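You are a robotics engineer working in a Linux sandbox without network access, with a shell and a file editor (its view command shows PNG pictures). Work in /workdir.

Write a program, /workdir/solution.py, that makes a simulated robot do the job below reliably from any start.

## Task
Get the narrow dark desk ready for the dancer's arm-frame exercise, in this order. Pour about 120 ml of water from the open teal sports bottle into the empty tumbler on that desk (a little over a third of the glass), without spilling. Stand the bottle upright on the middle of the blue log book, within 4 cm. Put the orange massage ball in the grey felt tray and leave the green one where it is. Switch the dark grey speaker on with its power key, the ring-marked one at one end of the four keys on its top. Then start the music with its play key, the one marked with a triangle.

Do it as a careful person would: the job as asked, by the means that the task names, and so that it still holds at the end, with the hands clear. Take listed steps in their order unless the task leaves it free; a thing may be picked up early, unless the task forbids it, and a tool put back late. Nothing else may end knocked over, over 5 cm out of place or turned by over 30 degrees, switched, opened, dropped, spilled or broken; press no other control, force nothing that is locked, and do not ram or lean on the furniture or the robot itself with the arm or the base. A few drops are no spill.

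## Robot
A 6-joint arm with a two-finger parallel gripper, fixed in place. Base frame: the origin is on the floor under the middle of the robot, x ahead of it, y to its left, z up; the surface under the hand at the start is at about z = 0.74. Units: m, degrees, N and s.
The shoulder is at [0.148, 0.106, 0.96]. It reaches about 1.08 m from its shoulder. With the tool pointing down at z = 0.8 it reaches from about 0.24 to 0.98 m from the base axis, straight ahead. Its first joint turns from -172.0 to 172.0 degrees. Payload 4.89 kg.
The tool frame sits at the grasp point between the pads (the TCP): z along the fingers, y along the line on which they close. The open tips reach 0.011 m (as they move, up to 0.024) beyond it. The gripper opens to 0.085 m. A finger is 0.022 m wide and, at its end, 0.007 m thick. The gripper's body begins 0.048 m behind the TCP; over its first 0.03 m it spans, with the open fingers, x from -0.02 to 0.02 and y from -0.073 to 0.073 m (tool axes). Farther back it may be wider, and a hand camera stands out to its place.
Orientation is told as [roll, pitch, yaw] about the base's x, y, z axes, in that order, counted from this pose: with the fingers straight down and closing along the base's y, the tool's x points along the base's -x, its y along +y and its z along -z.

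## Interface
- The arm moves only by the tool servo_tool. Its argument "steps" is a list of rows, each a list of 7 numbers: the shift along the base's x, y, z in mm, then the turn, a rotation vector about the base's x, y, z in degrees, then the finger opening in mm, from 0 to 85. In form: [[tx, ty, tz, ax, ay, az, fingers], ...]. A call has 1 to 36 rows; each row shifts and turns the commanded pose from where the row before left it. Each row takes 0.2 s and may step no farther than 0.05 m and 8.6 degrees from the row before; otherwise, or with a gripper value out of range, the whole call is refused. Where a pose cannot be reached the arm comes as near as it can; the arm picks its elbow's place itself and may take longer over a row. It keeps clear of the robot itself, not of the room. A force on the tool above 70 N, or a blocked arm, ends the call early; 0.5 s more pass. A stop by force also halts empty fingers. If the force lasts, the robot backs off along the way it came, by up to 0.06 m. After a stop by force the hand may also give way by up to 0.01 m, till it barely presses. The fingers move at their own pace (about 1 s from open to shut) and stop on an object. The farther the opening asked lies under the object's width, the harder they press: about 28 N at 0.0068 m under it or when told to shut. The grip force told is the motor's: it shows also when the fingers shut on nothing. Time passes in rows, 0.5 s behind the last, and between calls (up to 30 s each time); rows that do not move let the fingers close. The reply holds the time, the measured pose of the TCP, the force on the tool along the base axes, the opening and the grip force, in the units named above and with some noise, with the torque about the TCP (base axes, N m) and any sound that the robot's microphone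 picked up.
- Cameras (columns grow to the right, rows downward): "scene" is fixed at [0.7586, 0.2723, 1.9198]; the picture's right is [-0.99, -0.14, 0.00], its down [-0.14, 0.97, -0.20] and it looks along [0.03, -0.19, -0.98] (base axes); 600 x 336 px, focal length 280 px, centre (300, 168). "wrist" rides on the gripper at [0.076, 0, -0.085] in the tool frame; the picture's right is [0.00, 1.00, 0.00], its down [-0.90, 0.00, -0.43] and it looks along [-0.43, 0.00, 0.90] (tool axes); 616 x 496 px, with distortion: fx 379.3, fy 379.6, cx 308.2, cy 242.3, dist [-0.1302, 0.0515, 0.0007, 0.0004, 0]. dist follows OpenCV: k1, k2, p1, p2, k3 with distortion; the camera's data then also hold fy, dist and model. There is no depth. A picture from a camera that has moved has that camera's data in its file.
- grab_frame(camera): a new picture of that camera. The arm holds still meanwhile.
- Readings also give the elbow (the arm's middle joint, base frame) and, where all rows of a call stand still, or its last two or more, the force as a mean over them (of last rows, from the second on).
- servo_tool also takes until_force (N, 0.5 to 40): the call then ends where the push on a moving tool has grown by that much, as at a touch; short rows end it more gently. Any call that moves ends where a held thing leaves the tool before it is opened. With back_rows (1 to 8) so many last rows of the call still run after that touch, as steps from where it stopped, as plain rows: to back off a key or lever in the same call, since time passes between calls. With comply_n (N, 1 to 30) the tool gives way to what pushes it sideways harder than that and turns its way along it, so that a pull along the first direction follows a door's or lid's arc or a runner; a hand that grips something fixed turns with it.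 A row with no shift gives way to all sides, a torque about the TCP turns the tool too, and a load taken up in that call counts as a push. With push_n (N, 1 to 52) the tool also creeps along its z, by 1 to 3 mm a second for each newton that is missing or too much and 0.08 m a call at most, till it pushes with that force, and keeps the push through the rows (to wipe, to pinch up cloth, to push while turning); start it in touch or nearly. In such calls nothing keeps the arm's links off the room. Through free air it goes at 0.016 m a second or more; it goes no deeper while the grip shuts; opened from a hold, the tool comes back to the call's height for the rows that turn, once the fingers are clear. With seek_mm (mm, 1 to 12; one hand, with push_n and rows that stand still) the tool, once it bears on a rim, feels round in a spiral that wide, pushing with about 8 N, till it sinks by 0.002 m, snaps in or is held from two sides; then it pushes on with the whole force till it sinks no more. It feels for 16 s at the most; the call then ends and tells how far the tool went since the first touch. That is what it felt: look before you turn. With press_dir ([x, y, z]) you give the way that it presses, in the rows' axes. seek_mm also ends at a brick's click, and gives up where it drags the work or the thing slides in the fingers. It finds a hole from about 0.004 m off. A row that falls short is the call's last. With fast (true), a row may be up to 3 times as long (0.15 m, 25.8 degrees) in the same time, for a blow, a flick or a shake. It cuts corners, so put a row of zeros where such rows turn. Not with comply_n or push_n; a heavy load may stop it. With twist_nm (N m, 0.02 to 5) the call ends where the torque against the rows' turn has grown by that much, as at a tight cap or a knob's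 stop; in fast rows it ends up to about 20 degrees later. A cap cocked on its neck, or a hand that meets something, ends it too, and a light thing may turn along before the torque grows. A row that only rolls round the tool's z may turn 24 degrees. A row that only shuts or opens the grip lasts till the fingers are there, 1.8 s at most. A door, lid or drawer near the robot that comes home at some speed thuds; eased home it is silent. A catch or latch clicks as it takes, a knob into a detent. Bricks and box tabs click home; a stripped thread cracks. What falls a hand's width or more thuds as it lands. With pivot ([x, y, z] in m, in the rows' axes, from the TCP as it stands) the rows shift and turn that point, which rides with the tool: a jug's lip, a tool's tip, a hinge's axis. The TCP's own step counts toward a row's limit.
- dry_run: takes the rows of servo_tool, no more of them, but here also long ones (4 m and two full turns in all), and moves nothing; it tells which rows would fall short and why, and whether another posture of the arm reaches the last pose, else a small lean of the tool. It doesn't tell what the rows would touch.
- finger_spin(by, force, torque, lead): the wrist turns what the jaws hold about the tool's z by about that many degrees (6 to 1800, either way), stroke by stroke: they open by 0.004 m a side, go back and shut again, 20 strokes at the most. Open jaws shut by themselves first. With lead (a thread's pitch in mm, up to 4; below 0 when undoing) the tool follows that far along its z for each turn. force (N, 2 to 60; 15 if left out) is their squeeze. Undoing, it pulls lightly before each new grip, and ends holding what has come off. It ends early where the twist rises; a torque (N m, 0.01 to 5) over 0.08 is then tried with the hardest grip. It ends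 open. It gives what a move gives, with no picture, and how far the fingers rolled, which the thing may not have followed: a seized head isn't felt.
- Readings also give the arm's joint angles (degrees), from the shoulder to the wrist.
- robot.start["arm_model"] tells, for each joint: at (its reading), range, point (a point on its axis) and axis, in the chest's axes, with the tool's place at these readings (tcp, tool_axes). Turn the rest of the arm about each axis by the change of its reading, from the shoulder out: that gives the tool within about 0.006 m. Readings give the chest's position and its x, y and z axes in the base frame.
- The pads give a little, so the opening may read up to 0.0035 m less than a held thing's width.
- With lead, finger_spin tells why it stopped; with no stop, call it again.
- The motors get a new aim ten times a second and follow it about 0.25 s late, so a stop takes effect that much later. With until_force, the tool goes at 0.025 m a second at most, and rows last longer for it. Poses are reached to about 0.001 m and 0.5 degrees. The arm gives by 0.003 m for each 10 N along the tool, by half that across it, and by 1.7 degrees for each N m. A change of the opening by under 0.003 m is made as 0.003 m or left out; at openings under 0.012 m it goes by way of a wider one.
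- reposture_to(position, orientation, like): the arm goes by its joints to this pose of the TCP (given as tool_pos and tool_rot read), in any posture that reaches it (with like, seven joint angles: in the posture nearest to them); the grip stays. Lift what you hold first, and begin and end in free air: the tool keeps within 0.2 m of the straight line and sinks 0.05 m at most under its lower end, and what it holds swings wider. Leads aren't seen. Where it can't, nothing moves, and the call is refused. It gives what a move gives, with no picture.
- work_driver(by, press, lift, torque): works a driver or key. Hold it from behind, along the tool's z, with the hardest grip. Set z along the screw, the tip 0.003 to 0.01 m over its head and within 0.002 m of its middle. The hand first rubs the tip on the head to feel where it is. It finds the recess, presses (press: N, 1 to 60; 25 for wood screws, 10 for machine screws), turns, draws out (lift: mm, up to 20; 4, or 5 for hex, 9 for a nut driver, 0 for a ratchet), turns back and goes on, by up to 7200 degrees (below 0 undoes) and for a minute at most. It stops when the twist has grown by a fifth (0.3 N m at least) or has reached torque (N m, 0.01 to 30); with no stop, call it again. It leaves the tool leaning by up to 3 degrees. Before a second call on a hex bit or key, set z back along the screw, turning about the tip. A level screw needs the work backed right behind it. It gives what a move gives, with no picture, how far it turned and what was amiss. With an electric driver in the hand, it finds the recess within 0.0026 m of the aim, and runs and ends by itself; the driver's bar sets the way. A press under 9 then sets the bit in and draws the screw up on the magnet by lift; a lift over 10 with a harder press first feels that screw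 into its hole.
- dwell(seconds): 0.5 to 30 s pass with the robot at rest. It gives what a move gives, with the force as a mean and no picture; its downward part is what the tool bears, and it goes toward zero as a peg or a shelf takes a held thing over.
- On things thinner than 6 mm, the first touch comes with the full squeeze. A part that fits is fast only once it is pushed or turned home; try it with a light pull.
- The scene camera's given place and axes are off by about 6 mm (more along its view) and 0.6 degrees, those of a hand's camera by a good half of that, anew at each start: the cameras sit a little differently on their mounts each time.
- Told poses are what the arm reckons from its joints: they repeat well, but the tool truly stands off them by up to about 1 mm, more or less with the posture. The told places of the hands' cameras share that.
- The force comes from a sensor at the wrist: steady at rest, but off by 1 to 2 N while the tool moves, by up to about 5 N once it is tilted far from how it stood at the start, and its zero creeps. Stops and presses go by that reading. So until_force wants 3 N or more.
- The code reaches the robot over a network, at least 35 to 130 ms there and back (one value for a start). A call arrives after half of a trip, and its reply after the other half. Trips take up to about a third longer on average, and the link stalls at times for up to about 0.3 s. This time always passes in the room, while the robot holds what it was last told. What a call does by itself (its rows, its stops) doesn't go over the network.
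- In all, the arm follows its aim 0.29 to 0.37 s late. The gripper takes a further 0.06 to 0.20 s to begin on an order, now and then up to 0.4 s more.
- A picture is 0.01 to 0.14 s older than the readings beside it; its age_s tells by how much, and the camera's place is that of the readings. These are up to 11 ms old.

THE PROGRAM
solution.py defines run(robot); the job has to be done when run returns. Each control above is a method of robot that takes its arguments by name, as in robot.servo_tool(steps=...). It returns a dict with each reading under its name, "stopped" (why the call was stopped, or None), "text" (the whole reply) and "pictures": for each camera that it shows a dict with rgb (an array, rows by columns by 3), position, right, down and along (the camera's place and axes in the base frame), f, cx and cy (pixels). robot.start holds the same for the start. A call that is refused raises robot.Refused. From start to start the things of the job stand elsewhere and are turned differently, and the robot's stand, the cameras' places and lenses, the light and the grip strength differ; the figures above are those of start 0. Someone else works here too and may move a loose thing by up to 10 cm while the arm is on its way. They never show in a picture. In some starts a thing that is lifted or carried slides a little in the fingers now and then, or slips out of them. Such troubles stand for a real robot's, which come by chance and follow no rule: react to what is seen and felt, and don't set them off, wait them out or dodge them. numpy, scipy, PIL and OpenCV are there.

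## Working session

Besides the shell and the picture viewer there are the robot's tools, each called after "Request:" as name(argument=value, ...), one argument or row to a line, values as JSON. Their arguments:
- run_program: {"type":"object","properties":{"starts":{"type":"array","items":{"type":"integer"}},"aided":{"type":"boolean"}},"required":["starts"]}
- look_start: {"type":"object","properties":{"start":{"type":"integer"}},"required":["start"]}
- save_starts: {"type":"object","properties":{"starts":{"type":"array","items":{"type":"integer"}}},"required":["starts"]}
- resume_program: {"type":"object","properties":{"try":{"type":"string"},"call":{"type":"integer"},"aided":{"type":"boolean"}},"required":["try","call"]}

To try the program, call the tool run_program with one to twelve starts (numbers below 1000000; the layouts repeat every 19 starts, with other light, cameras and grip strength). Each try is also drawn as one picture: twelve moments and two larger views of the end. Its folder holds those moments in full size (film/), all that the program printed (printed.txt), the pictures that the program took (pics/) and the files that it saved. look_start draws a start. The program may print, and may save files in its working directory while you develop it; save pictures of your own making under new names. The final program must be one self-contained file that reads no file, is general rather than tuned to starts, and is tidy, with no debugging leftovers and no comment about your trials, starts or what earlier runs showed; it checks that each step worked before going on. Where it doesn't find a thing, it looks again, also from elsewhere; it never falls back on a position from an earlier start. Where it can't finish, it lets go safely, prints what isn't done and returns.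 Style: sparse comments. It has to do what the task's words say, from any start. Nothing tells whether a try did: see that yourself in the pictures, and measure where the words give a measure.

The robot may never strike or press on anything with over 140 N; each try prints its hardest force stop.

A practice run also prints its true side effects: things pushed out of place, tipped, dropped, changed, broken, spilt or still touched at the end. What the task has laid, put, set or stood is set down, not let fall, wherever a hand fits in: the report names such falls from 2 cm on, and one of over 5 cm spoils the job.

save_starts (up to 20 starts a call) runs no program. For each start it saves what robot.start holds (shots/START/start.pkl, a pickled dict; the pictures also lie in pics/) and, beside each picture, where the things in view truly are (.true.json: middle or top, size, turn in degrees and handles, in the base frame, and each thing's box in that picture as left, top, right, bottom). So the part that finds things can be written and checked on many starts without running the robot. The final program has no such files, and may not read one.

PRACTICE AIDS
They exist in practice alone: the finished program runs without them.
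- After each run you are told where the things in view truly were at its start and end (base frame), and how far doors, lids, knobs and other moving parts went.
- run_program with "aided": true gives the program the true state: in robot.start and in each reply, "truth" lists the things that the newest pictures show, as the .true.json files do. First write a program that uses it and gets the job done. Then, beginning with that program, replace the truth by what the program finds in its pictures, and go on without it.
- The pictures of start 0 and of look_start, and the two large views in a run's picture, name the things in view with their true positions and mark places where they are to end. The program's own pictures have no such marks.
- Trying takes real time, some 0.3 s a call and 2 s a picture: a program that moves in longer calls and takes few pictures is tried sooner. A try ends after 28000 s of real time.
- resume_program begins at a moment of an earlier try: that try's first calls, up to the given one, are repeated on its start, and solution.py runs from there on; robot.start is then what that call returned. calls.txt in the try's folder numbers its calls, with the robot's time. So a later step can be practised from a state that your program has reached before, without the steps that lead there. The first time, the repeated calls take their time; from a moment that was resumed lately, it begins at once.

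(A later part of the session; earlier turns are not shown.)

```bash
cd /workdir/dev; cat parts/10_head.py parts/20_view.py parts/30_find.py
```

```text
"""Pour water, stand the bottle on the log book, put the orange ball away, start the speaker."""
import warnings

import cv2
import numpy as np
from scipy.ndimage import map_coordinates
from scipy.optimize import least_squares
from scipy.spatial.transform import Rotation
from scipy.stats import trim_mean

X, Y, Z = np.eye(3)
DOWN = np.diag([-1.0, 1.0, -1.0])

# Sizes of the things, in metres. Profiles are (height, radius).
DESK = 0.74
BOTTLE = np.array([(0, .035), (.156, .035), (.188, .0208), (.208, .0208)])
BOTTLE_INSIDE = np.array([(.003, .0335), (.156, .0335), (.188, .0195), (.208, .0195)])
GLASS = np.array([(0, .034), (.092, .0395)])
GLASS_INSIDE = np.array([(.009, .0315), (.092, .0373)])
BALL_R = 0.0315
BOOK = (0.21, 0.148, 0.012)
TRAY = (0.15, 0.15, 0.03)
KEY_TOP, KEY_PITCH = DESK + 0.121, 0.044

WANTED_ML = 120
NEWTON_PER_ML = 0.00981
EMPTY_BOTTLE_N = 1.28
TAIL_SHARE = 0.6  # of what a step of tilt pours, this much leaves after the arm has stopped
GRIP_HEIGHT = 0.12
SHUT_TIPS = 0.0235
TRAVEL = 1.02  # from this height on the hand and its load clear everything on the desk


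class Retry(Exception):
    """The step has to begin again with a fresh look."""


class GiveUp(Exception):
    """The step cannot be done."""


def unit(v):
    return v / np.linalg.norm(v, axis=-1, keepdims=True)


def turn(axis, degrees):
    return Rotation.from_rotvec(np.radians(degrees) * np.asarray(axis, float)).as_matrix()


def angle(axes, other):
    return np.degrees(Rotation.from_matrix(other @ axes.T).magnitude())


def at(xy, z):
    return np.array([xy[0], xy[1], z])


def apart(a, b):
    return float(np.hypot(a[0] - b[0], a[1] - b[1]))


def level(heading, dip=0.0):
    """Fingers pointing along the heading, camera on top."""
    return turn(Z, heading) @ turn(Y, dip) @ np.array([Z, -Y, X]).T


# ---------------------------------------------------------------- pictures

class View:
    """A picture with its camera's place and axes (rows: right, down, along)."""

    def __init__(self, picture, origin, axes):
        self.picture, self.origin, self.axes = picture, origin, axes
        self.rgb = cv2.GaussianBlur(np.asarray(picture["rgb"], np.float32), (0, 0), 0.8)
        self.lens = np.array([[picture["f"], 0, picture["cx"]],
                              [0, picture.get("fy", picture["f"]), picture["cy"]], [0, 0, 1.0]])
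        self.dist = np.array(picture.get("dist", np.zeros(5)), float)
        self.clear = np.ones(self.rgb.shape[:2], np.uint8)

    def project(self, points, shift=np.zeros(6)):
        """Pixels of points; shift moves and turns the camera in its own axes."""
        c = (np.asarray(points) - self.origin) @ self.axes.T - shift[:3]
        c = c @ Rotation.from_rotvec(shift[3:]).as_matrix().T
        x, y = np.moveaxis(c[..., :2] / np.maximum(c[..., 2:], 1e-4), -1, 0)
        r = np.minimum(x * x + y * y, 3.0)
        k1, k2, p1, p2, k3 = self.dist
        xy = np.stack([x * k + 2 * p1 * x * y + p2 * (r + 2 * x * x),
                       y * k + p1 * (r + 2 * y * y) + 2 * p2 * x * y], -1)
        return xy * self.lens.diagonal()[:2] + self.lens[:2, 2]

    def rays(self, pixels):
        xy = cv2.undistortPointsIter(np.asarray(pixels, float).reshape(-1, 1, 2), self.lens, self.dist,
                                     None, None, (cv2.TERM_CRITERIA_COUNT, 20, 0)).reshape(-1, 2)
        return unit(np.c_[xy, np.ones(len(xy))] @ self.axes)

    def on_plane(self, pixels, z):
        d = self.rays(pixels)
        return self.origin + d * ((z - self.origin[2]) / np.minimum(d[:, 2:], -1e-6))

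    def colour(self, name):
        """Mask of the pixels that have the named thing's colour."""
        hue, saturation, value = cv2.split(cv2.cvtColor(self.rgb, cv2.COLOR_RGB2HSV))
        low, high, least, bright = {"bottle": (148, 200, .3, 22), "green ball": (85, 147, .3, 45),
                                    "orange ball": (8, 40, .66, 85), "book": (208, 258, .26, 35)}[name]
        mask = (hue > low) & (hue < high) & (saturation > least) & (value > bright)
        return cv2.morphologyEx(mask.astype(np.uint8), cv2.MORPH_OPEN, np.ones((3, 3)))

    def hide_hand(self, position, axes, opening):
        inner, tip = opening / 2 - 0.001, 0.011 + (0.085 - opening) * 0.25
        pad = [(x, inner + y, z) for x in (-.012, .012) for y in (0, .012) for z in (tip - .04, tip)]
        link = [(x, y, z) for x in (-.018, .018)
                for y, z in ((inner + .004, tip - .036), (inner + .026, tip - .033), (.075, -.04), (.02, -.06))]
        palm = [(x, y, -.048) for x in (-.02, .014) for y in (0, .04)]
        for side in (-1, 1):
            for part in (pad, link, palm):
                pixels = self.project(position + (np.array(part) * [1, side, 1]) @ axes.T)
                cv2.fillConvexPoly(self.clear, cv2.convexHull(pixels.astype(np.int32)), 0)

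    def hide(self, profile, foot, axes=np.eye(3), margin=0.002):
        """Mark the part of the picture that a round thing covers."""
        for band in zip(profile, profile[1:]):
            rings = np.concatenate([circle(r + margin, h) for h, r in band]) @ axes.T + foot
            if ((rings - self.origin) @ self.axes[2]).min() > 0.01:
                cv2.fillConvexPoly(self.clear, cv2.convexHull(self.project(rings).astype(np.int32)), 0)


def circle(radius, height, n=36):
    phi = np.linspace(0, 2 * np.pi, n, endpoint=False)
    return np.c_[radius * np.cos(phi), radius * np.sin(phi), np.full(n, height)]


def sample(image, pixels, order=1):
    return map_coordinates(image, [pixels[..., 1], pixels[..., 0]], order=order)


def calibrate(picture, position, axes, images):
    """The hand camera's place and axes in the tool frame, from the light strips on the open pads."""
    view = View(picture, (np.array(picture["position"]) - position) @ axes,
                np.array([picture["right"], picture["down"], picture["along"]]) @ axes)
    top, low, inner, outer, root, tip = .01076, .0083, .0442, .0494, -.0273, .0084
    points, ahead, light = [], [], []
    for s in (-1, 1):
        for a, b, side, n in (((top, inner, root + .002), (top, inner, tip - .002), Y, 12),
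                              ((top, outer, root + .002), (top, outer, root + .022), -Y, 10),
                              ((low, inner + .001, root), (low, outer - .001, root), X, 5),
                              ((top, inner + .001, tip), (top, outer - .001, tip), -Z, 4)):
            line = np.linspace(a, b, n)
            points.append(line * [1, s, 1])
            ahead.append((line + 1e-4 * unit(line[1] - line[0])) * [1, s, 1])
            light.append((line + 1e-4 * side) * [1, s, 1])
    points, ahead, light = map(np.concatenate, (points, ahead, light))
    pixels = view.project(points)
    normal = unit(view.project(ahead) - pixels)[:, ::-1] * [-1, 1]
    normal *= np.sign(((view.project(light) - pixels) * normal).sum(1))[:, None]
    grey = np.log(np.median([np.mean(image, 2) for image in images], 0) + 8)

    def contrast(image, where, width):
        return sample(image, where + width * normal) - sample(image, where - width * normal)

    steps = np.arange(-0.018, 0.0181, 0.0012)
    shifts = np.array(np.meshgrid(steps[3:-3], steps[3:-3], steps)).reshape(3, -1).T
    where = view.project(points - (shifts @ view.axes)[:, None])
    score = np.clip(contrast(cv2.GaussianBlur(grey, (0, 0), 2.5), where, 2), -.2, .2).mean(1)
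    shift = np.r_[shifts[score.argmax()], 0, 0, 0]
    grey = cv2.GaussianBlur(grey, (0, 0), 1)
    for reach in (8, 5, 2.5):
        where = view.project(points, shift) + np.arange(-reach, reach, .25)[:, None, None] * normal
        strength = contrast(grey, where, 0.7)
        edge, found = where[strength.argmax(0), np.arange(len(points))], strength.max(0) > 0.04

        def misfit(x):
            off = ((view.project(points, x) - edge) * normal).sum(1)
            return np.r_[off[found] / 0.5, x[:3] / 0.005, x[3:] / 0.006]
        fit = least_squares(misfit, shift, loss="soft_l1", x_scale=0.001)
        shift = fit.x
    good = np.sum(np.abs(fit.fun[:-6]) < 2) > 0.6 * len(points)
    return (view.origin + shift[:3] @ view.axes, Rotation.from_rotvec(shift[3:]).as_matrix() @ view.axes), good


class Chart:
    """Views redrawn from straight above, on a level plane; rows run along x, columns along y."""

    def __init__(self, views, low, high, z, cell, quorum=1):
        self.low, self.cell, self.quorum = np.array(low, float), cell, min(quorum, len(views))
        gx, gy = np.meshgrid(*[np.arange(a, b, cell) for a, b in zip(low, high)], indexing="ij")
        self.points = np.dstack([gx, gy, np.full_like(gx, z)])
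        self.views = views
        self.maps = [v.project(self.points).astype(np.float32) for v in views]
        self.seen = [cv2.erode(cv2.remap(v.clear, m, None, cv2.INTER_NEAREST), np.ones((5, 5))).astype(np.float32)
                     for v, m in zip(views, self.maps)]
        self.count = np.sum(self.seen, 0)

    def warp(self, images):
        return [cv2.remap(np.float32(image), m, None, cv2.INTER_LINEAR) for image, m in zip(images, self.maps)]

    def mean(self, layers):
        return sum(a * s for a, s in zip(layers, self.seen)) / np.maximum(self.count, self.quorum)

    def edges(self, knee):
        """Edge strength and direction, as the cosine and sine of twice the angle."""
        cosine, sine = [], []
        for image in self.warp([np.log(v.rgb + 10) for v in self.views]):
            gx, gy = cv2.Sobel(image, -1, 0, 1) / 8, cv2.Sobel(image, -1, 1, 0) / 8
            total = (gx * gx + gy * gy).mean(2) + knee ** 2
            cosine.append((gx * gx - gy * gy).mean(2) / total)
            sine.append((2 * gx * gy).mean(2) / total)
        return self.mean(cosine), self.mean(sine)

    def distance(self, size, corner, yaw=0.0, margin=0.02):
        """Signed distance to a rounded rectangle, as a kernel."""
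        n = int((np.hypot(*size[:2]) / 2 + margin) / self.cell)
        grid = np.dstack(np.mgrid[-n:n + 1, -n:n + 1]) * self.cell @ turn(Z, yaw)[:2, :2]
        q = np.abs(grid) - np.array(size[:2]) / 2 + corner
        return (np.linalg.norm(np.maximum(q, 0), axis=2) + np.minimum(q.max(2), 0) - corner).astype(np.float32)

    def outline(self, edges, distance):
        """How well the edges follow a shape's outline, for each place of the shape."""
        gx, gy = np.gradient(distance / self.cell)
        band = np.exp(-0.5 * (distance / max(self.cell, 0.001)) ** 2)
        return self.average(edges[0], band * (gx * gx - gy * gy), band) + self.average(edges[1], band * 2 * gx * gy, band)

    def average(self, image, kernel, weight=None):
        """The mean under the kernel; up to a third of it may be out of sight at no cost."""
        weight = kernel if weight is None else weight
        return smear(image, kernel, weight) / np.maximum(smear(self.count > 0, weight, weight), 0.67)

    def peak(self, score):
        i, j = np.unravel_index(np.argmax(score), score.shape)
        return self.points[i, j, :2], float(score[i, j])


def smear(image, kernel, weight):
    return cv2.filter2D(np.float32(image), -1, np.float32(kernel / np.sum(weight)), borderType=cv2.BORDER_CONSTANT)


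# ---------------------------------------------------------------- finding things

WORKSPACE = (0.30, -0.68), (1.12, 0.80)


def window(guess, reach):
    return WORKSPACE if guess is None else (guess[:2] - reach, guess[:2] + reach)


def find_desk(views):
    """The desk top's near and far edge, each as x = a * y + b, and its right end."""
    chart = Chart(views, *WORKSPACE, DESK, 0.004)
    grey = chart.mean(chart.warp([np.log(v.rgb.mean(2) + 8) for v in views]))
    xs, ys, seen = chart.points[:, 0, 0], chart.points[0, :, 1], chart.count > 0
    step = np.where(seen[4:] & seen[:-4], grey[4:] - grey[:-4], 0)
    columns = np.flatnonzero(np.abs(ys - 0.1) < 0.35)
    lines = []
    for sign in (-1, 1):
        options = []
        for slope in np.arange(-0.2, 0.201, 0.01):
            rows = np.arange(len(step))[:, None] + np.round(slope * ys[columns] / chart.cell).astype(int)
            total = np.clip(sign * step[np.clip(rows, 0, len(step) - 1), columns], -0.5, 1.2).mean(1)
            options.append((total.max(), slope, xs[total.argmax() + 2]))
        lines.append(max(options))
    (contrast0, *near), (contrast1, *far) = lines
    if min(contrast0, contrast1) < 0.15 or far[1] - near[1] < 0.25:
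        return None
    return np.array(near), np.array(far)


def on_desk(desk, xy, margin=0.0):
    x, y = xy[..., 0], xy[..., 1]
    return (x > np.polyval(desk[0], y) + margin) & (x < np.polyval(desk[1], y) - margin)


def blobs(view, name, least):
    """For each patch of that colour: its pixels and the rays through its free outline."""
    count, labels, stats, _ = cv2.connectedComponentsWithStats(
        cv2.morphologyEx(view.colour(name), cv2.MORPH_CLOSE, np.ones((5, 5))))
    free = cv2.erode(view.clear, np.ones((5, 5)), borderValue=0)
    for k in np.argsort(-stats[1:, cv2.CC_STAT_AREA])[:4] + 1:
        if stats[k, cv2.CC_STAT_AREA] >= least:
            patch = (labels == k).astype(np.uint8)
            outline = max(cv2.findContours(patch, cv2.RETR_EXTERNAL, cv2.CHAIN_APPROX_NONE)[0], key=len)[:, 0]
            outline = outline[free[outline[:, 1], outline[:, 0]] > 0]
            if len(outline) >= 30:
                yield patch, view.rays(outline[::1 + len(outline) // 160])


def find_ball(views, name, desk):
    """The middle of the ball, from the cone of rays that touch it."""
    found = []
    for view in views:
        for _, rays in blobs(view, name, 150):
            def misfit(c):
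                return np.linalg.norm(np.cross(rays, c - view.origin), axis=1) - BALL_R
            axis = unit(rays.mean(0))
            first = view.origin + axis * BALL_R / np.median(np.linalg.norm(np.cross(rays, axis), axis=1))
            fit = least_squares(misfit, first, loss="cauchy", f_scale=0.001)
            sight = fit.x - view.origin
            centre = view.origin + sight * (DESK + BALL_R - view.origin[2]) / sight[2]
            share, distance = np.mean(np.abs(fit.fun) < 0.002), np.linalg.norm(sight)
            if share > 0.5 and np.linalg.norm(centre - fit.x) < 0.17 * distance and on_desk(desk, centre, -0.01):
                found.append((share * len(rays) ** 0.5 / distance / (2 - axis @ view.axes[2]) ** 6, centre))
    return max(found, key=lambda f: f[0])[1][:2] if found else None


def bottle_gap(origin, rays, foot, axes):
    """How far each ray passes from the bottle's surface; negative where it goes through."""
    o, d = (origin - foot) @ axes, rays @ axes
    nearest = (at((0, 0), BOTTLE[-1, 0] / 2) - o) @ d.T
    p = o + d[:, None] * (nearest[:, None] + np.linspace(-0.11, 0.11, 148))[..., None]
    side = np.hypot(p[..., 0], p[..., 1]) - np.interp(p[..., 2], *BOTTLE.T)
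    return np.maximum(side, np.maximum(-p[..., 2], p[..., 2] - BOTTLE[-1, 0])).min(1)


def find_bottle(views, desk, base=DESK):
    """Where the bottle stands upright, from its outline."""
    outlines, starts = [], []
    for view in views:
        for patch, rays in list(blobs(view, "bottle", 500))[:1]:
            outlines.append((view.origin, rays))
            middle = unit(rays.mean(0))
            for height in (0.05, 0.11, 0.17):
                starts.append(view.on_plane(np.argwhere(patch).mean(0)[::-1], base + height)[0, :2])
            starts += [(view.origin + middle * distance)[:2] for distance in (0.1, 0.2)]
    if not outlines:
        return None

    def misfit(xy):
        return np.concatenate([bottle_gap(o, rays, at(xy, base), np.eye(3)) for o, rays in outlines])
    starts = sorted(starts, key=lambda xy: np.minimum(np.abs(misfit(xy)), 0.03).mean())[:3]
    fits = [least_squares(misfit, xy, loss="cauchy", f_scale=0.004, diff_step=1e-3) for xy in starts]
    fit = least_squares(misfit, min(fits, key=lambda f: f.cost).x, loss="cauchy", f_scale=0.001, diff_step=5e-4)
    return fit.x if np.mean(np.abs(fit.fun) < 0.003) > 0.6 and on_desk(desk, fit.x) else None


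def find_box(views, desk, size, corner, tint, guess=None, reach=0.24):
    """Middle, yaw and score of a flat-topped box, from the outline of its top and its tint."""
    chart = Chart(views, *window(guess, reach), DESK + size[2], 0.003 if guess is None else 0.002)
    edges, like = chart.edges(0.04), chart.mean(chart.warp([tint(v) for v in views]))
    allowed = on_desk(desk, chart.points)
    options = []
    for yaw in np.arange(0, 90 if size[0] == size[1] else 180, 4.0):
        distance = chart.distance(size, corner, yaw)
        score = chart.outline(edges, distance) + chart.average(like, distance < 0) \
            - 0.5 * chart.average(like, (distance > 0.004) & (distance < 0.02))
        xy, best = chart.peak(np.where(allowed, score, -1))
        options.append((best, np.r_[xy, yaw]))
    return max(options, key=lambda o: o[0])


def blueness(view):
    return np.log((view.rgb[..., 2] + 6) / (view.rgb[..., 0] + 6))


def greyish(view):
    """High on the cool grey of felt and plastic, low on the warm desk and on the book."""
    blue = blueness(view)
    warm = np.median(blue[view.clear > 0])
    return np.clip((blue - warm - 0.08) / 0.12, 0, 1) * (blue - warm < 0.75)


def find_glass(views, desk, guess=None, reach=0.17):
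    """The tumbler's middle and a score, from the circles of its rim and of its floor."""
    cell, knee = (0.002, 0.03) if guess is None else (0.001, 0.02)
    score = 0
    for (height, radius), weight in ((GLASS[-1] - (0, 0.001), 1.0), (GLASS_INSIDE[0], 0.5)):
        chart = Chart(views, *window(guess, reach), DESK + height, cell, quorum=2)
        ring = chart.distance((2 * radius, 2 * radius), radius)
        score = score + weight * chart.outline(chart.edges(knee), ring)
        if weight == 1.0:
            vivid = [np.ptp(v.rgb, axis=2) > 0.55 * v.rgb.max(2) + 8 for v in views]
            score -= 1.5 * chart.average(chart.mean(chart.warp(vivid)), ring < 0.016)
    xy, best = chart.peak(np.where(on_desk(desk, chart.points, 0.01), score, -1))
    return best, xy


def find_water(view, glass):
    """Millilitres in the tumbler, from the light band behind its near wall, or None."""
    step = 0.00025
    height = np.arange(-0.004, 0.086, step)
    phi = np.arctan2(*(view.origin[:2] - glass)[::-1]) + np.radians(np.linspace(-50, 50, 90))
    wall = np.interp(height, *GLASS.T)[:, None, None] * np.c_[np.cos(phi), np.sin(phi), 0 * phi]
    pixels = view.project(at(glass, DESK) + wall + height[:, None, None] * Z)
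    if sample(view.clear, pixels, 0).mean() < 0.9:
        return None
    blue = sample(np.log(view.rgb[..., 2] + 10), pixels)
    rise = np.pad(trim_mean(blue[12:] - blue[:-12], 0.2, axis=1), 6)
    floor = np.argmax(np.where(np.abs(height - GLASS_INSIDE[0, 0]) < 0.007, rise, -1))
    fall = np.where((height > height[floor] + 0.004) & (height < 0.078), np.median(rise) - rise, 0)
    top = np.argmax(fall)
    if rise[floor] < 0.05 or fall[top] < max(0.02, 1.7 * fall[np.abs(height - height[top]) > 0.005].max()):
        return None
    filled = GLASS_INSIDE[0, 0] + step * np.arange(top - floor)
    return 1e6 * np.pi * step * np.sum(np.interp(filled, *GLASS_INSIDE.T) ** 2)


def find_keys(views, desk, guess=None, reach=0.22):
    """The middles of four evenly spaced light marks in a row, at the height of the speaker's top."""
    chart = Chart(views, *window(guess, reach), KEY_TOP, 0.001)
    grey = chart.mean(chart.warp([v.rgb.mean(2) for v in views]))
    ground = cv2.GaussianBlur(grey, (0, 0), 7) + 8
    spot = (cv2.GaussianBlur(grey, (0, 0), 2.5) + 8) / ground - 1
    inside = cv2.erode(np.uint8(chart.count > 0), np.ones((9, 9))) > 0
    peaks = (spot == cv2.dilate(spot, np.ones((13, 13)))) & (spot > 0.04) & inside & on_desk(desk, chart.points)
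    order = np.argsort(-spot[peaks])[:200]
    places, strength = chart.points[peaks][order, :2], spot[peaks][order]
    gaps = np.linalg.norm(places[:, None] - places, axis=2)
    rough = cv2.GaussianBlur(np.abs(spot), (0, 0), 2)
    rows = []
    for i, j in np.argwhere(np.triu(np.abs(gaps - 3 * KEY_PITCH) < 0.006)):
        off = np.linalg.norm(np.linspace(places[i], places[j], 4)[:, None] - places, axis=2)
        if off.min(1).max() < 0.005:
            between = (np.linspace(places[i], places[j], 7)[1::2] - chart.low) / chart.cell
            marks = off.argmin(1)
            rows.append((strength[marks].min() - sample(rough, between[:, ::-1]).max(), places[marks]))
    score, marks = max(rows, key=lambda r: r[0], default=(0, None))
    if score < 0.025:
        return None
    return marks.mean(0) + np.outer(np.arange(4) - 1.5, unit(marks[3] - marks[0])) * KEY_PITCH


def power_first(view, keys):
    """The keys in order from the power key, or None. Its mark and the minus are long, the other two are not."""
    length = []
    for xy in keys:
        grey = Chart([view], xy - 0.008, xy + 0.008, KEY_TOP, 0.0002).warp([view.rgb.mean(2)])[0]
        mark = np.argwhere(grey > (np.median(grey) + np.percentile(grey, 99)) / 2)
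        if len(mark) < 20:
            return None
        spread = np.linalg.eigvalsh(np.cov(mark.T))
        length.append(np.sqrt(spread[1] / max(spread[0], 0.25)))
    for order in ([0, 1, 2, 3], [3, 2, 1, 0]):
        power, play, minus, plus = np.array(length)[order]
        if min(power, minus) > 1.15 * max(play, plus):
            return keys[order]
    return None


def lamp_lit(view, keys, index):
    """Whether the lamp beside that key shines."""
    key, row = keys[index], unit(keys[3] - keys[0])
    chart = Chart([view], key - 0.045, key + 0.045, KEY_TOP - 0.002, 0.0005)
    offset = chart.points[..., :2] - key
    along, across = np.abs(offset @ row), np.abs(offset @ [-row[1], row[0]])
    light = chart.warp([view.rgb.max(2)])[0]
    beside = (along < 0.008) & (across > 0.017) & (across < 0.036) & (chart.count > 0)
    spot = light - cv2.medianBlur(np.uint8(light), 31)
    return np.sum(beside & (light > 190) & (spot > 70)) >= 12


def near_outline(view):
    """Pixels on the sides and the top of a bottle that fills much of the picture."""
    count, labels, stats, _ = cv2.connectedComponentsWithStats(view.colour("bottle"))
    mask = np.isin(labels, np.flatnonzero(stats[1:, cv2.CC_STAT_AREA] > 3000) + 1)
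    rows, columns = np.flatnonzero(mask.sum(1) > 100)[4::4], np.flatnonzero(mask.any(0))
    if len(rows) < 20:
        return None
    top = mask.argmax(0)
    columns = columns[top[columns] < top[columns].min() + 12][8:-8:4]
    edges = []
    for pixels, outward in ((np.c_[mask[rows].argmax(1), rows], (-1, 0)),
                            (np.c_[mask.shape[1] - 1 - mask[rows, ::-1].argmax(1), rows], (1, 0)),
                            (np.c_[columns, top[columns]], (0, -1))):
        where = pixels + np.multiply.outer(np.arange(-3, 14, 0.25), outward)[:, None]
        step = np.linalg.norm([sample(layer, where + outward) - sample(layer, where - outward)
                               for layer in cv2.split(view.rgb)], axis=0)
        edge = where[step.argmax(0), np.arange(len(pixels))]
        edges.append(edge[(sample(view.clear, where[[0, -1]], 0).min(0) > 0) & (step.max(0) > 6)])
    return np.concatenate(edges)


def find_hold(view, position, axes, guess, standing=False):
    """The foot and axes, in the tool frame, of the bottle between the fingers, or None."""
    pixels = near_outline(view)
    if pixels is None or len(pixels) < 40:
        return None
    origin, rays = (view.origin - position) @ axes, view.rays(pixels) @ axes
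    middle = -guess[0] @ guess[1][:, 2]
    spread = (.002, .01, .01, .001, .001) if standing else (.02, .002, .001, .05, .01)

    def pose(x):
        leaning = Rotation.from_rotvec([0, x[3], x[4]]).as_matrix() @ guess[1]
        return x[:3] + guess[0] + (guess[1] - leaning)[:, 2] * middle, leaning

    def misfit(x):
        return bottle_gap(origin, rays, *pose(x - 1))

    def cost(x, scale):
        off = misfit(x)
        return np.r_[np.sign(off) * np.sqrt(np.log1p((off / scale) ** 2)), (x - 1) / spread]
    x = np.ones(5)
    for scale in (0.005, 0.002, 0.0005):
        x = least_squares(cost, x, diff_step=2e-4, x_scale=[1, 1, 1, 15, 15], args=(scale,)).x
    return pose((x - 1) * [1, standing, 1, 1, 0]) if np.mean(np.abs(misfit(x)) < 0.001) > 0.6 else None
```

```bash
cd /workdir/dev; cat parts/40_plan.py parts/50_arm.py
```

```text
# ---------------------------------------------------------------- reach and clearance

SHOULDER = np.array([0.06, 0, 0.96])
UPPER_ARM, FOREARM, SIDEWAYS, WRIST, HAND = 0.425, 0.392, 0.134, 0.1, 0.242
JOINT_LOW, JOINT_HIGH = np.array([[-170, -95, 2, -66, -170, -175], [170, 112, 164, 273, 170, 175]])
BOTTLE_SKIN = np.concatenate([circle(np.interp(h, *BOTTLE.T) + 0.003 * (h == 0.19), h, 16)
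                              for h in (0, .03, .06, .09, .12, .156, .166, .178, .19, .208)])


def solve_arm(position, axes, flipped):
    """Joint angles in degrees and spheres that cover the links, or None out of reach."""
    wrist = position - HAND * axes[:, 2]
    w = wrist - SHOULDER
    if np.hypot(w[0], w[1]) < SIDEWAYS + 0.03:
        return None
    pan = np.arctan2(w[1], w[0]) - np.arcsin(SIDEWAYS / np.hypot(w[0], w[1]))
    out, left = np.array([np.cos(pan), np.sin(pan), 0]), np.array([-np.sin(pan), np.cos(pan), 0])
    bend = np.arccos(np.clip(axes[:, 2] @ left, -0.9999, 0.9999)) * (-1 if flipped else 1)
    normal = (axes[:, 2] - left * np.cos(bend)) / np.sin(bend)
    pitch = np.arctan2(-normal @ out, -normal[2])
    link = out * np.cos(pitch) - Z * np.sin(pitch)
    k = w - WRIST * link
    cosine = ((k @ out) ** 2 + k[2] ** 2 - UPPER_ARM ** 2 - FOREARM ** 2) / (2 * UPPER_ARM * FOREARM)
    if abs(cosine) > 1:
        return None
    elbow = np.arccos(cosine)
    lift = np.arctan2(k @ out, k[2]) - np.arctan2(FOREARM * np.sin(elbow), UPPER_ARM + FOREARM * cosine)
    roll = np.arctan2(axes[:, 1] @ link, -axes[:, 0] @ link)
    joint = SHOULDER + UPPER_ARM * (out * np.sin(lift) + Z * np.cos(lift))
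    knuckle = wrist - WRIST * link
    parts = ((wrist - 0.025 * axes[:, 2], wrist + 0.155 * axes[:, 2], 0.044, 8),
             (wrist, knuckle - 0.025 * link, 0.046, 4), (knuckle, knuckle - 0.155 * left, 0.048, 5),
             (knuckle - 0.127 * left, joint, 0.052, 9), (joint, joint + 0.14 * left, 0.066, 4))
    spheres = np.concatenate([np.c_[a + np.outer(np.arange(n) / (n - 1), b - a), np.full(n, r)]
                              for a, b, r, n in parts])
    return np.degrees([pan, lift, elbow, lift + elbow - pitch, bend, roll]), spheres


def hand_spheres(opening):
    half = opening / 2
    one = np.array([(0, half + .004, .003, .012), (0, half + .006, -.014, .013), (0, half + .012, -.036, .019),
                    (0, .052, -.06, .023), (0, .02, -.07, .025), (.076, .025, -.1, .024), (.05, .008, -.11, .03)])
    return np.concatenate([one, one * [1, -1, 1, 1]])


class Room:
    """What is known of the desk and of the things on it."""

    def __init__(self):
        self.desk = None
        self.things = {}

    def solids(self, ignore):
        """Rows of x, y, yaw, length, width, corner radius and top."""
        rows = [(0.035, -0.04, 0, 0.27, 0.345, 0, 0.8), (-0.065, -0.165, 0, 0.05, 0.05, 0.025, 3.0),
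                (0.06, 0, 0, 0.16, 0.16, 0.08, 1.03)]
        for name, place in self.things.items():
            if name in ignore:
                continue
            if name == "speaker":
                row = place[3] - place[0]
                rows.append((*place.mean(0), np.degrees(np.arctan2(row[1], row[0])), 0.19, 0.115, 0, KEY_TOP))
            elif name in ("book", "tray"):
                size = BOOK if name == "book" else TRAY
                rows.append((*place, *size[:2], 0, DESK + size[2]))
            else:
                top, r = {"bottle": (0.22, 0.035), "tumbler": GLASS[-1]}.get(name, (2 * BALL_R, BALL_R))
                rows.append((*place, 0, 2 * r, 2 * r, r, DESK + top))
        return np.array(rows)

    def margin(self, poses, flipped, hold=None, ignore=(), opening=0.085, lowest=DESK):
        """The least room, in metres, along these poses; joints near a limit count as a lack of room."""
        spheres, least = [], np.inf
        hand = hand_spheres(opening if hold is None else 0.07)
        if hold is not None:
            hand = np.r_[hand, np.c_[hold[0] + BOTTLE_SKIN @ hold[1].T, np.zeros(len(BOTTLE_SKIN))]]
        for position, axes in poses:
            solved = solve_arm(position, axes, flipped)
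            if solved is None:
                return -1.0
            angles, links = solved
            spare = min((angles - JOINT_LOW).min(), (JOINT_HIGH - angles).min(), angles[2] - 8, abs(angles[4]) - 15)
            least = min(least, 0.002 * (spare - 2))
            spheres += [links, np.c_[position + hand[:, :3] @ axes.T, hand[:, 3]]]
        x, y, z, radius = np.concatenate(spheres).T
        cx, cy, yaw, length, width, corner, top = self.solids(ignore).T[..., None]
        c, s = np.cos(np.radians(yaw)), np.sin(np.radians(yaw))
        u = np.abs((x - cx) * c + (y - cy) * s) - length / 2 + corner
        v = np.abs((y - cy) * c - (x - cx) * s) - width / 2 + corner
        side = np.hypot(np.maximum(u, 0), np.maximum(v, 0)) + np.minimum(np.maximum(u, v), 0) - corner
        gap = np.hypot(np.maximum(side, 0), np.maximum(z - top, 0)) + np.minimum(np.maximum(side, z - top), 0)
        wall = np.polyval(self.desk[1], y) - x
        surface = np.where(x + radius > np.polyval(self.desk[0], y) - 0.02, z - lowest, 1)
        return min(least, (np.minimum(gap.min(0), np.minimum(wall, surface)) - radius).min())


def between(start, end, n):
    """Poses along the straight way, without the first."""
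    swing = Rotation.from_matrix(end[1] @ start[1].T).as_rotvec()
    return [(start[0] + (end[0] - start[0]) * t, Rotation.from_rotvec(swing * t).as_matrix() @ start[1])
            for t in np.arange(1, n + 1) / n]


def around(start, end, n=8):
    """Poses along a way on which the wrist goes round the robot's base."""
    ends = []
    for position, axes in (start, end):
        w = position - HAND * axes[:, 2] - SHOULDER
        ends.append(np.array([np.arctan2(w[1], w[0]), np.hypot(w[0], w[1])]))
    poses = []
    for k, (position, axes) in enumerate(between(start, end, n)):
        phi, radius = ends[0] + (ends[1] - ends[0]) * (k + 1) / n
        xy = SHOULDER[:2] + radius * np.array([np.cos(phi), np.sin(phi)]) + HAND * axes[:2, 2]
        poses.append((at(xy, position[2]), axes))
    return poses


def from_above(point, yaw):
    """The pose with the fingers down at that point; they lean outward where the arm is too short otherwise."""
    out = at(point - SHOULDER, 0)
    span = 0.975 * (UPPER_ARM + FOREARM)
    reach = np.hypot(np.sqrt(span ** 2 - (point[2] + HAND - SHOULDER[2]) ** 2) + WRIST, SIDEWAYS)
    lean = np.degrees(np.arcsin(np.clip((np.linalg.norm(out) - reach) / HAND, 0, 0.6)))
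    return point, turn(np.cross(unit(out), Z), lean) @ turn(Z, yaw) @ DOWN


def bearing(xy):
    return np.degrees(np.arctan2(xy[1] - SHOULDER[1], xy[0] - SHOULDER[0]))


def best_of(options, least=0.004, enough=0.035):
    """Of (room, cost, plan), the plan with enough room at the least cost."""
    options = [o for o in options if o[0] > least]
    if not options:
        raise Retry("no clear way for the arm")
    return max(options, key=lambda o: min(o[0], enough) - o[1])[2]


# ---------------------------------------------------------------- the bottle and its water

def holding_pose(hold, point, place, heading, tip=0.0, dip=0.0):
    """The tool pose that brings this point of the bottle to that place; a positive tip is to the left."""
    attitude = turn(Z, heading) @ turn(Y, dip) @ turn(X, -tip)
    axes = attitude @ hold[1].T
    return place - attitude @ point - axes @ hold[0], axes


def pouring_pose(hold, glass, heading, side, tilt, floor):
    """The lip over the glass, as low as the rim and the given floor allow."""
    short, (top, lip) = 0.008, BOTTLE[-1]
    height = np.linspace(0, top, 105)
    wider = np.interp(height, *BOTTLE.T) + 0.003 * (np.abs(height - 0.19) < 0.003) - lip
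    c, s = np.cos(np.radians(tilt)), np.sin(np.radians(tilt))
    back, drop = short + (top - height) * s - wider * c, (top - height) * c + wider * s
    z = max(DESK + GLASS[-1, 0] + 0.009 + drop[back < GLASS[-1, 1] + 0.007].max(), floor + drop.max())
    place = at(glass, z) - turn(Z, heading) @ Y * side * short
    return holding_pose(hold, np.array([0, side * lip, top]), place, heading, side * tilt)


def retained(tilt):
    """The millilitres that the bottle can keep at this tilt."""
    height, step = np.linspace(BOTTLE_INSIDE[0, 0], BOTTLE_INSIDE[-1, 0], 400, retstep=True)
    radius = np.interp(height, *BOTTLE_INSIDE.T)
    dry = np.clip((radius[-1] - (height[-1] - height) / np.tan(np.radians(tilt))) / radius, -1, 1)
    return 1e6 * step * np.sum(radius ** 2 * (np.arccos(dry) - dry * np.sqrt(1 - dry ** 2)))


def tilt_for(millilitres):
    tilts = np.arange(96.0, 30.0, -0.5)
    return float(np.interp(millilitres, [retained(t) for t in tilts], tilts))


def first_volume(weighed, doubt, kept, tails, forces):
    """What the bottle held, from its weight and from how it grew lighter at each tilt."""
    volume = weighed + np.arange(-200.0, 200.0)
    gone = np.maximum(volume[:, None] - np.minimum.accumulate(kept), 0)
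    late = (TAIL_SHARE * NEWTON_PER_ML * np.diff(gone, prepend=0) - tails) / 0.035
    misfit = ((volume - weighed) / doubt) ** 2 + 5 * np.log1p(late ** 2 / 4).sum(1) \
        + len(forces) * np.var(forces - NEWTON_PER_ML * gone, axis=1) / 0.18 ** 2
    weight = np.exp((misfit.min() - misfit) / 2)
    return float(weight @ volume / weight.sum())


# ---------------------------------------------------------------- choosing the ways

HEADINGS = np.arange(-75.0, 106.0, 7.5)
YAWS = np.arange(-100.0, 101.0, 10)


def dense(poses, n=3):
    return [poses[0]] + [p for a, b in zip(poses, poses[1:]) for p in between(a, b, n)]


def plan_bottle_grasp(room, base, prefer=None):
    """Two poses to look from, then the grasp."""
    xy, options = room.things["bottle"], []
    for heading in HEADINGS:
        back, grasp = -turn(Z, heading) @ X, at(xy, base + GRIP_HEIGHT)
        for dip in (0, 12):
            for standoff in (0.07, 0.04):
                way = [(grasp + (standoff + 0.03) * back + 0.17 * Z, level(heading, 15)),
                       (grasp + standoff * back + 0.05 * Z, level(heading, dip)), (grasp, level(heading, dip))]
                cost = 1e-4 * abs(heading - (bearing(xy) if prefer is None else prefer)) + 6e-4 * dip - 0.1 * standoff
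                options.append((room.margin(dense(way), True, ignore=["bottle"]), cost, (heading, way)))
    return best_of(options)


def peek_pose(hold, camera, target, heading, side, tip, dip, distance):
    """The bottle leans aside so that the camera sees the target past it."""
    axes = holding_pose(hold, np.zeros(3), target, heading, side * tip, dip)[1]
    return target - axes @ (camera + distance * np.array([-0.196, -0.467 * side, 0.862])), axes


def plan_peek(room, hold, camera, target, distance, dips, axes):
    options = []
    for heading in HEADINGS:
        for side in (-1, 1):
            for dip in dips:
                pose = peek_pose(hold, camera, target, heading, side, 45 - dip / 3, dip, distance)
                over = (at(pose[0], max(pose[0][2], TRAVEL)), pose[1])
                cost = 1e-4 * abs(heading - bearing(target)) + 3e-4 * dip + 5e-5 * angle(axes, pose[1])
                options.append((room.margin(dense([over, pose], 2), True, hold), cost, pose))
    return best_of(options, 0.015, 0.05)


def plan_pour(room, hold, axes):
    """Heading, side and lowest height of the bottle for the pour."""
    glass, options = room.things["tumbler"], []
    for heading in HEADINGS:
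        for side in (-1, 1):
            for floor in (DESK + 0.03, DESK + 0.05, DESK + 0.08):
                way = [pouring_pose(hold, glass, heading, side, tilt, floor) for tilt in (0, 30, 55, 70, 82, 94)]
                margin = min(room.margin(way, True, hold, ["tumbler"]), room.margin(way, True, opening=0.07) + 0.01)
                cost = 1e-4 * abs(heading - bearing(glass)) + 0.3 * floor + 3e-5 * angle(axes, way[2][1])
                options.append((margin, cost, (heading, side, floor)))
    return best_of(options, 0.008, 0.028)


def plan_set_down(room, hold, foot):
    """The heading at which the bottle can be stood there and left."""
    options = []
    for heading in HEADINGS:
        position, axes = holding_pose(hold, np.zeros(3), foot, heading)
        way = [(at(position, TRAVEL), axes), (position - 0.005 * Z, axes), *leaving(position, axes)]
        options.append((room.margin(dense(way), True), 1e-4 * abs(heading - bearing(foot)), heading))
    return best_of(options)


def leaving(position, axes):
    back = -at(unit(axes[:2, 2]), 0)
    return [(position + 0.05 * back + 0.04 * Z, axes), (position + 0.09 * back + 0.16 * Z, axes)]


def plan_yaw(room, point, ignore, yaws, prefer=None, opening=0.085):
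    """The yaw at which the hand can go straight down to that point."""
    options = []
    for yaw in yaws:
        way = dense([from_above(at(point, TRAVEL), yaw), from_above(point, yaw)], 8)
        cost = 1e-4 * abs(yaw - (bearing(point) if prefer is None else prefer))
        options.append((room.margin(way, False, ignore=ignore, opening=opening, lowest=DESK - 0.03), cost, yaw))
    return best_of(options, 0.0)


# ---------------------------------------------------------------- the arm

class Arm:
    def __init__(self, robot):
        self.robot, self.reading = robot, robot.start
        self.aim = self.pose
        self.fingers = 85.0
        self.flipped = False
        self.gripping = False
        self.mount, self.calibrated = None, False

    @property
    def pose(self):
        turned = Rotation.from_euler("xyz", self.reading["tool_rot"], degrees=True).as_matrix()
        return np.array(self.reading["tool_pos"], float), turned @ DOWN

    @property
    def opening(self):
        return self.reading["opening"]

    def send(self, poses, **options):
        """One servo call; True where it ended at a touch that was asked for."""
        rows = []
        for position, axes in poses:
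            swing = Rotation.from_matrix(axes @ self.aim[1].T).as_rotvec(degrees=True)
            rows.append([float(k) for k in (*(position - self.aim[0]) * 1000, *swing, self.fingers)])
            self.aim = position, axes
        self.reading = self.robot.servo_tool(steps=rows, **options)
        stopped = self.reading["stopped"]
        off, skew = np.linalg.norm(self.pose[0] - self.aim[0]), angle(self.pose[1], self.aim[1])
        if stopped or off > 0.004 or skew > 1.7:
            self.aim = self.pose
        if self.gripping and self.opening < 0.045:
            self.gripping = False
            raise Retry("the thing slipped out of the fingers")
        if stopped and "until_force" in options and "force" in stopped:
            return True
        if stopped or off > 0.012 or skew > 4.5:
            raise Retry(stopped or "the arm fell short")
        return False

    def move(self, *waypoints, step=0.04, swing=7.0, **options):
        """Through the waypoints, easing in and out, by at most step metres and swing degrees a row."""
        points = [self.aim, *waypoints]
        lengths = [max(np.linalg.norm(b[0] - a[0]) / step, angle(a[1], b[1]) / swing, 1e-6)
                   for a, b in zip(points, points[1:])]
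        marks, done = np.r_[0, np.cumsum(lengths)], 0.0
        while done < marks[-1] - 1e-9:
            span = min(marks[-1] - done, 32.0)
            n = 1 if span < 0.3 else int(np.ceil(span)) + 2
            pace = np.minimum(np.minimum(np.arange(1, n + 1), np.arange(n, 0, -1)), 3)
            poses = []
            for t in done + span * np.cumsum(pace) / pace.sum():
                k = min(np.searchsorted(marks, t) - 1, len(lengths) - 1)
                share = (t - marks[k]) / lengths[k]
                a, b = points[k], points[k + 1]
                part = Rotation.from_matrix(b[1] @ a[1].T).as_rotvec() * share
                poses.append((a[0] + (b[0] - a[0]) * share, Rotation.from_rotvec(part).as_matrix() @ a[1]))
            if self.send(poses, **options):
                return True
            done += span
        return False

    def shift(self, offset, **options):
        return self.move((self.aim[0] + offset, self.aim[1]), **options)

    def touch(self, depth, force):
        """Slowly down, by depth at most; True at a touch."""
        n = int(np.ceil(depth / 0.002))
        rows = between(self.aim, (self.aim[0] - depth * Z, self.aim[1]), n)
        return any(self.send(rows[k:k + 36], until_force=force) for k in range(0, n, 36))

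    def grip(self, millimetres):
        self.fingers, self.gripping = millimetres, False
        self.send([self.aim])
        for _ in range(4):
            before = self.opening
            self.rest(0.5)
            if abs(self.opening - before) < 0.0005:
                break

    def rest(self, seconds):
        """Hold still; gives the mean upward force."""
        self.reading = self.robot.dwell(seconds=seconds)
        return self.reading["mean force"][2]

    def picture(self):
        self.rest(0.5)
        return self.robot.grab_frame(camera="wrist")["pictures"]["wrist"], self.pose, self.opening

    def view(self, picture, pose, opening):
        view = View(picture, pose[0] + pose[1] @ self.mount[0], self.mount[1] @ pose[1].T)
        view.hide_hand(*pose, opening)
        return view

    def look(self):
        return self.view(*self.picture())

    def change_posture(self, flipped):
        """Between fingers-down work and level work with the wrist turned over, high above the desk."""
        if flipped == self.flipped:
            return
        stations = {False: (np.array([0.5, 0, 1.2]), DOWN), True: (np.array([0.62, 0.1, 1.15]), level(10))}
        self.move(*around(self.aim, stations[self.flipped]))
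        position, axes = stations[flipped]
        angles = np.insert(solve_arm(position, axes, flipped)[0], 2, 0)
        with warnings.catch_warnings():
            warnings.simplefilter("ignore")
            orientation = Rotation.from_matrix(axes @ DOWN).as_euler("xyz", degrees=True)
        self.reading = self.robot.reposture_to(position=position.tolist(), orientation=orientation.tolist(),
                                               like=angles.tolist())
        self.aim, self.flipped = self.pose, self.reading["joint angles"][5] < 0
        if self.flipped != flipped:
            raise Retry("the wrist did not turn over")
```

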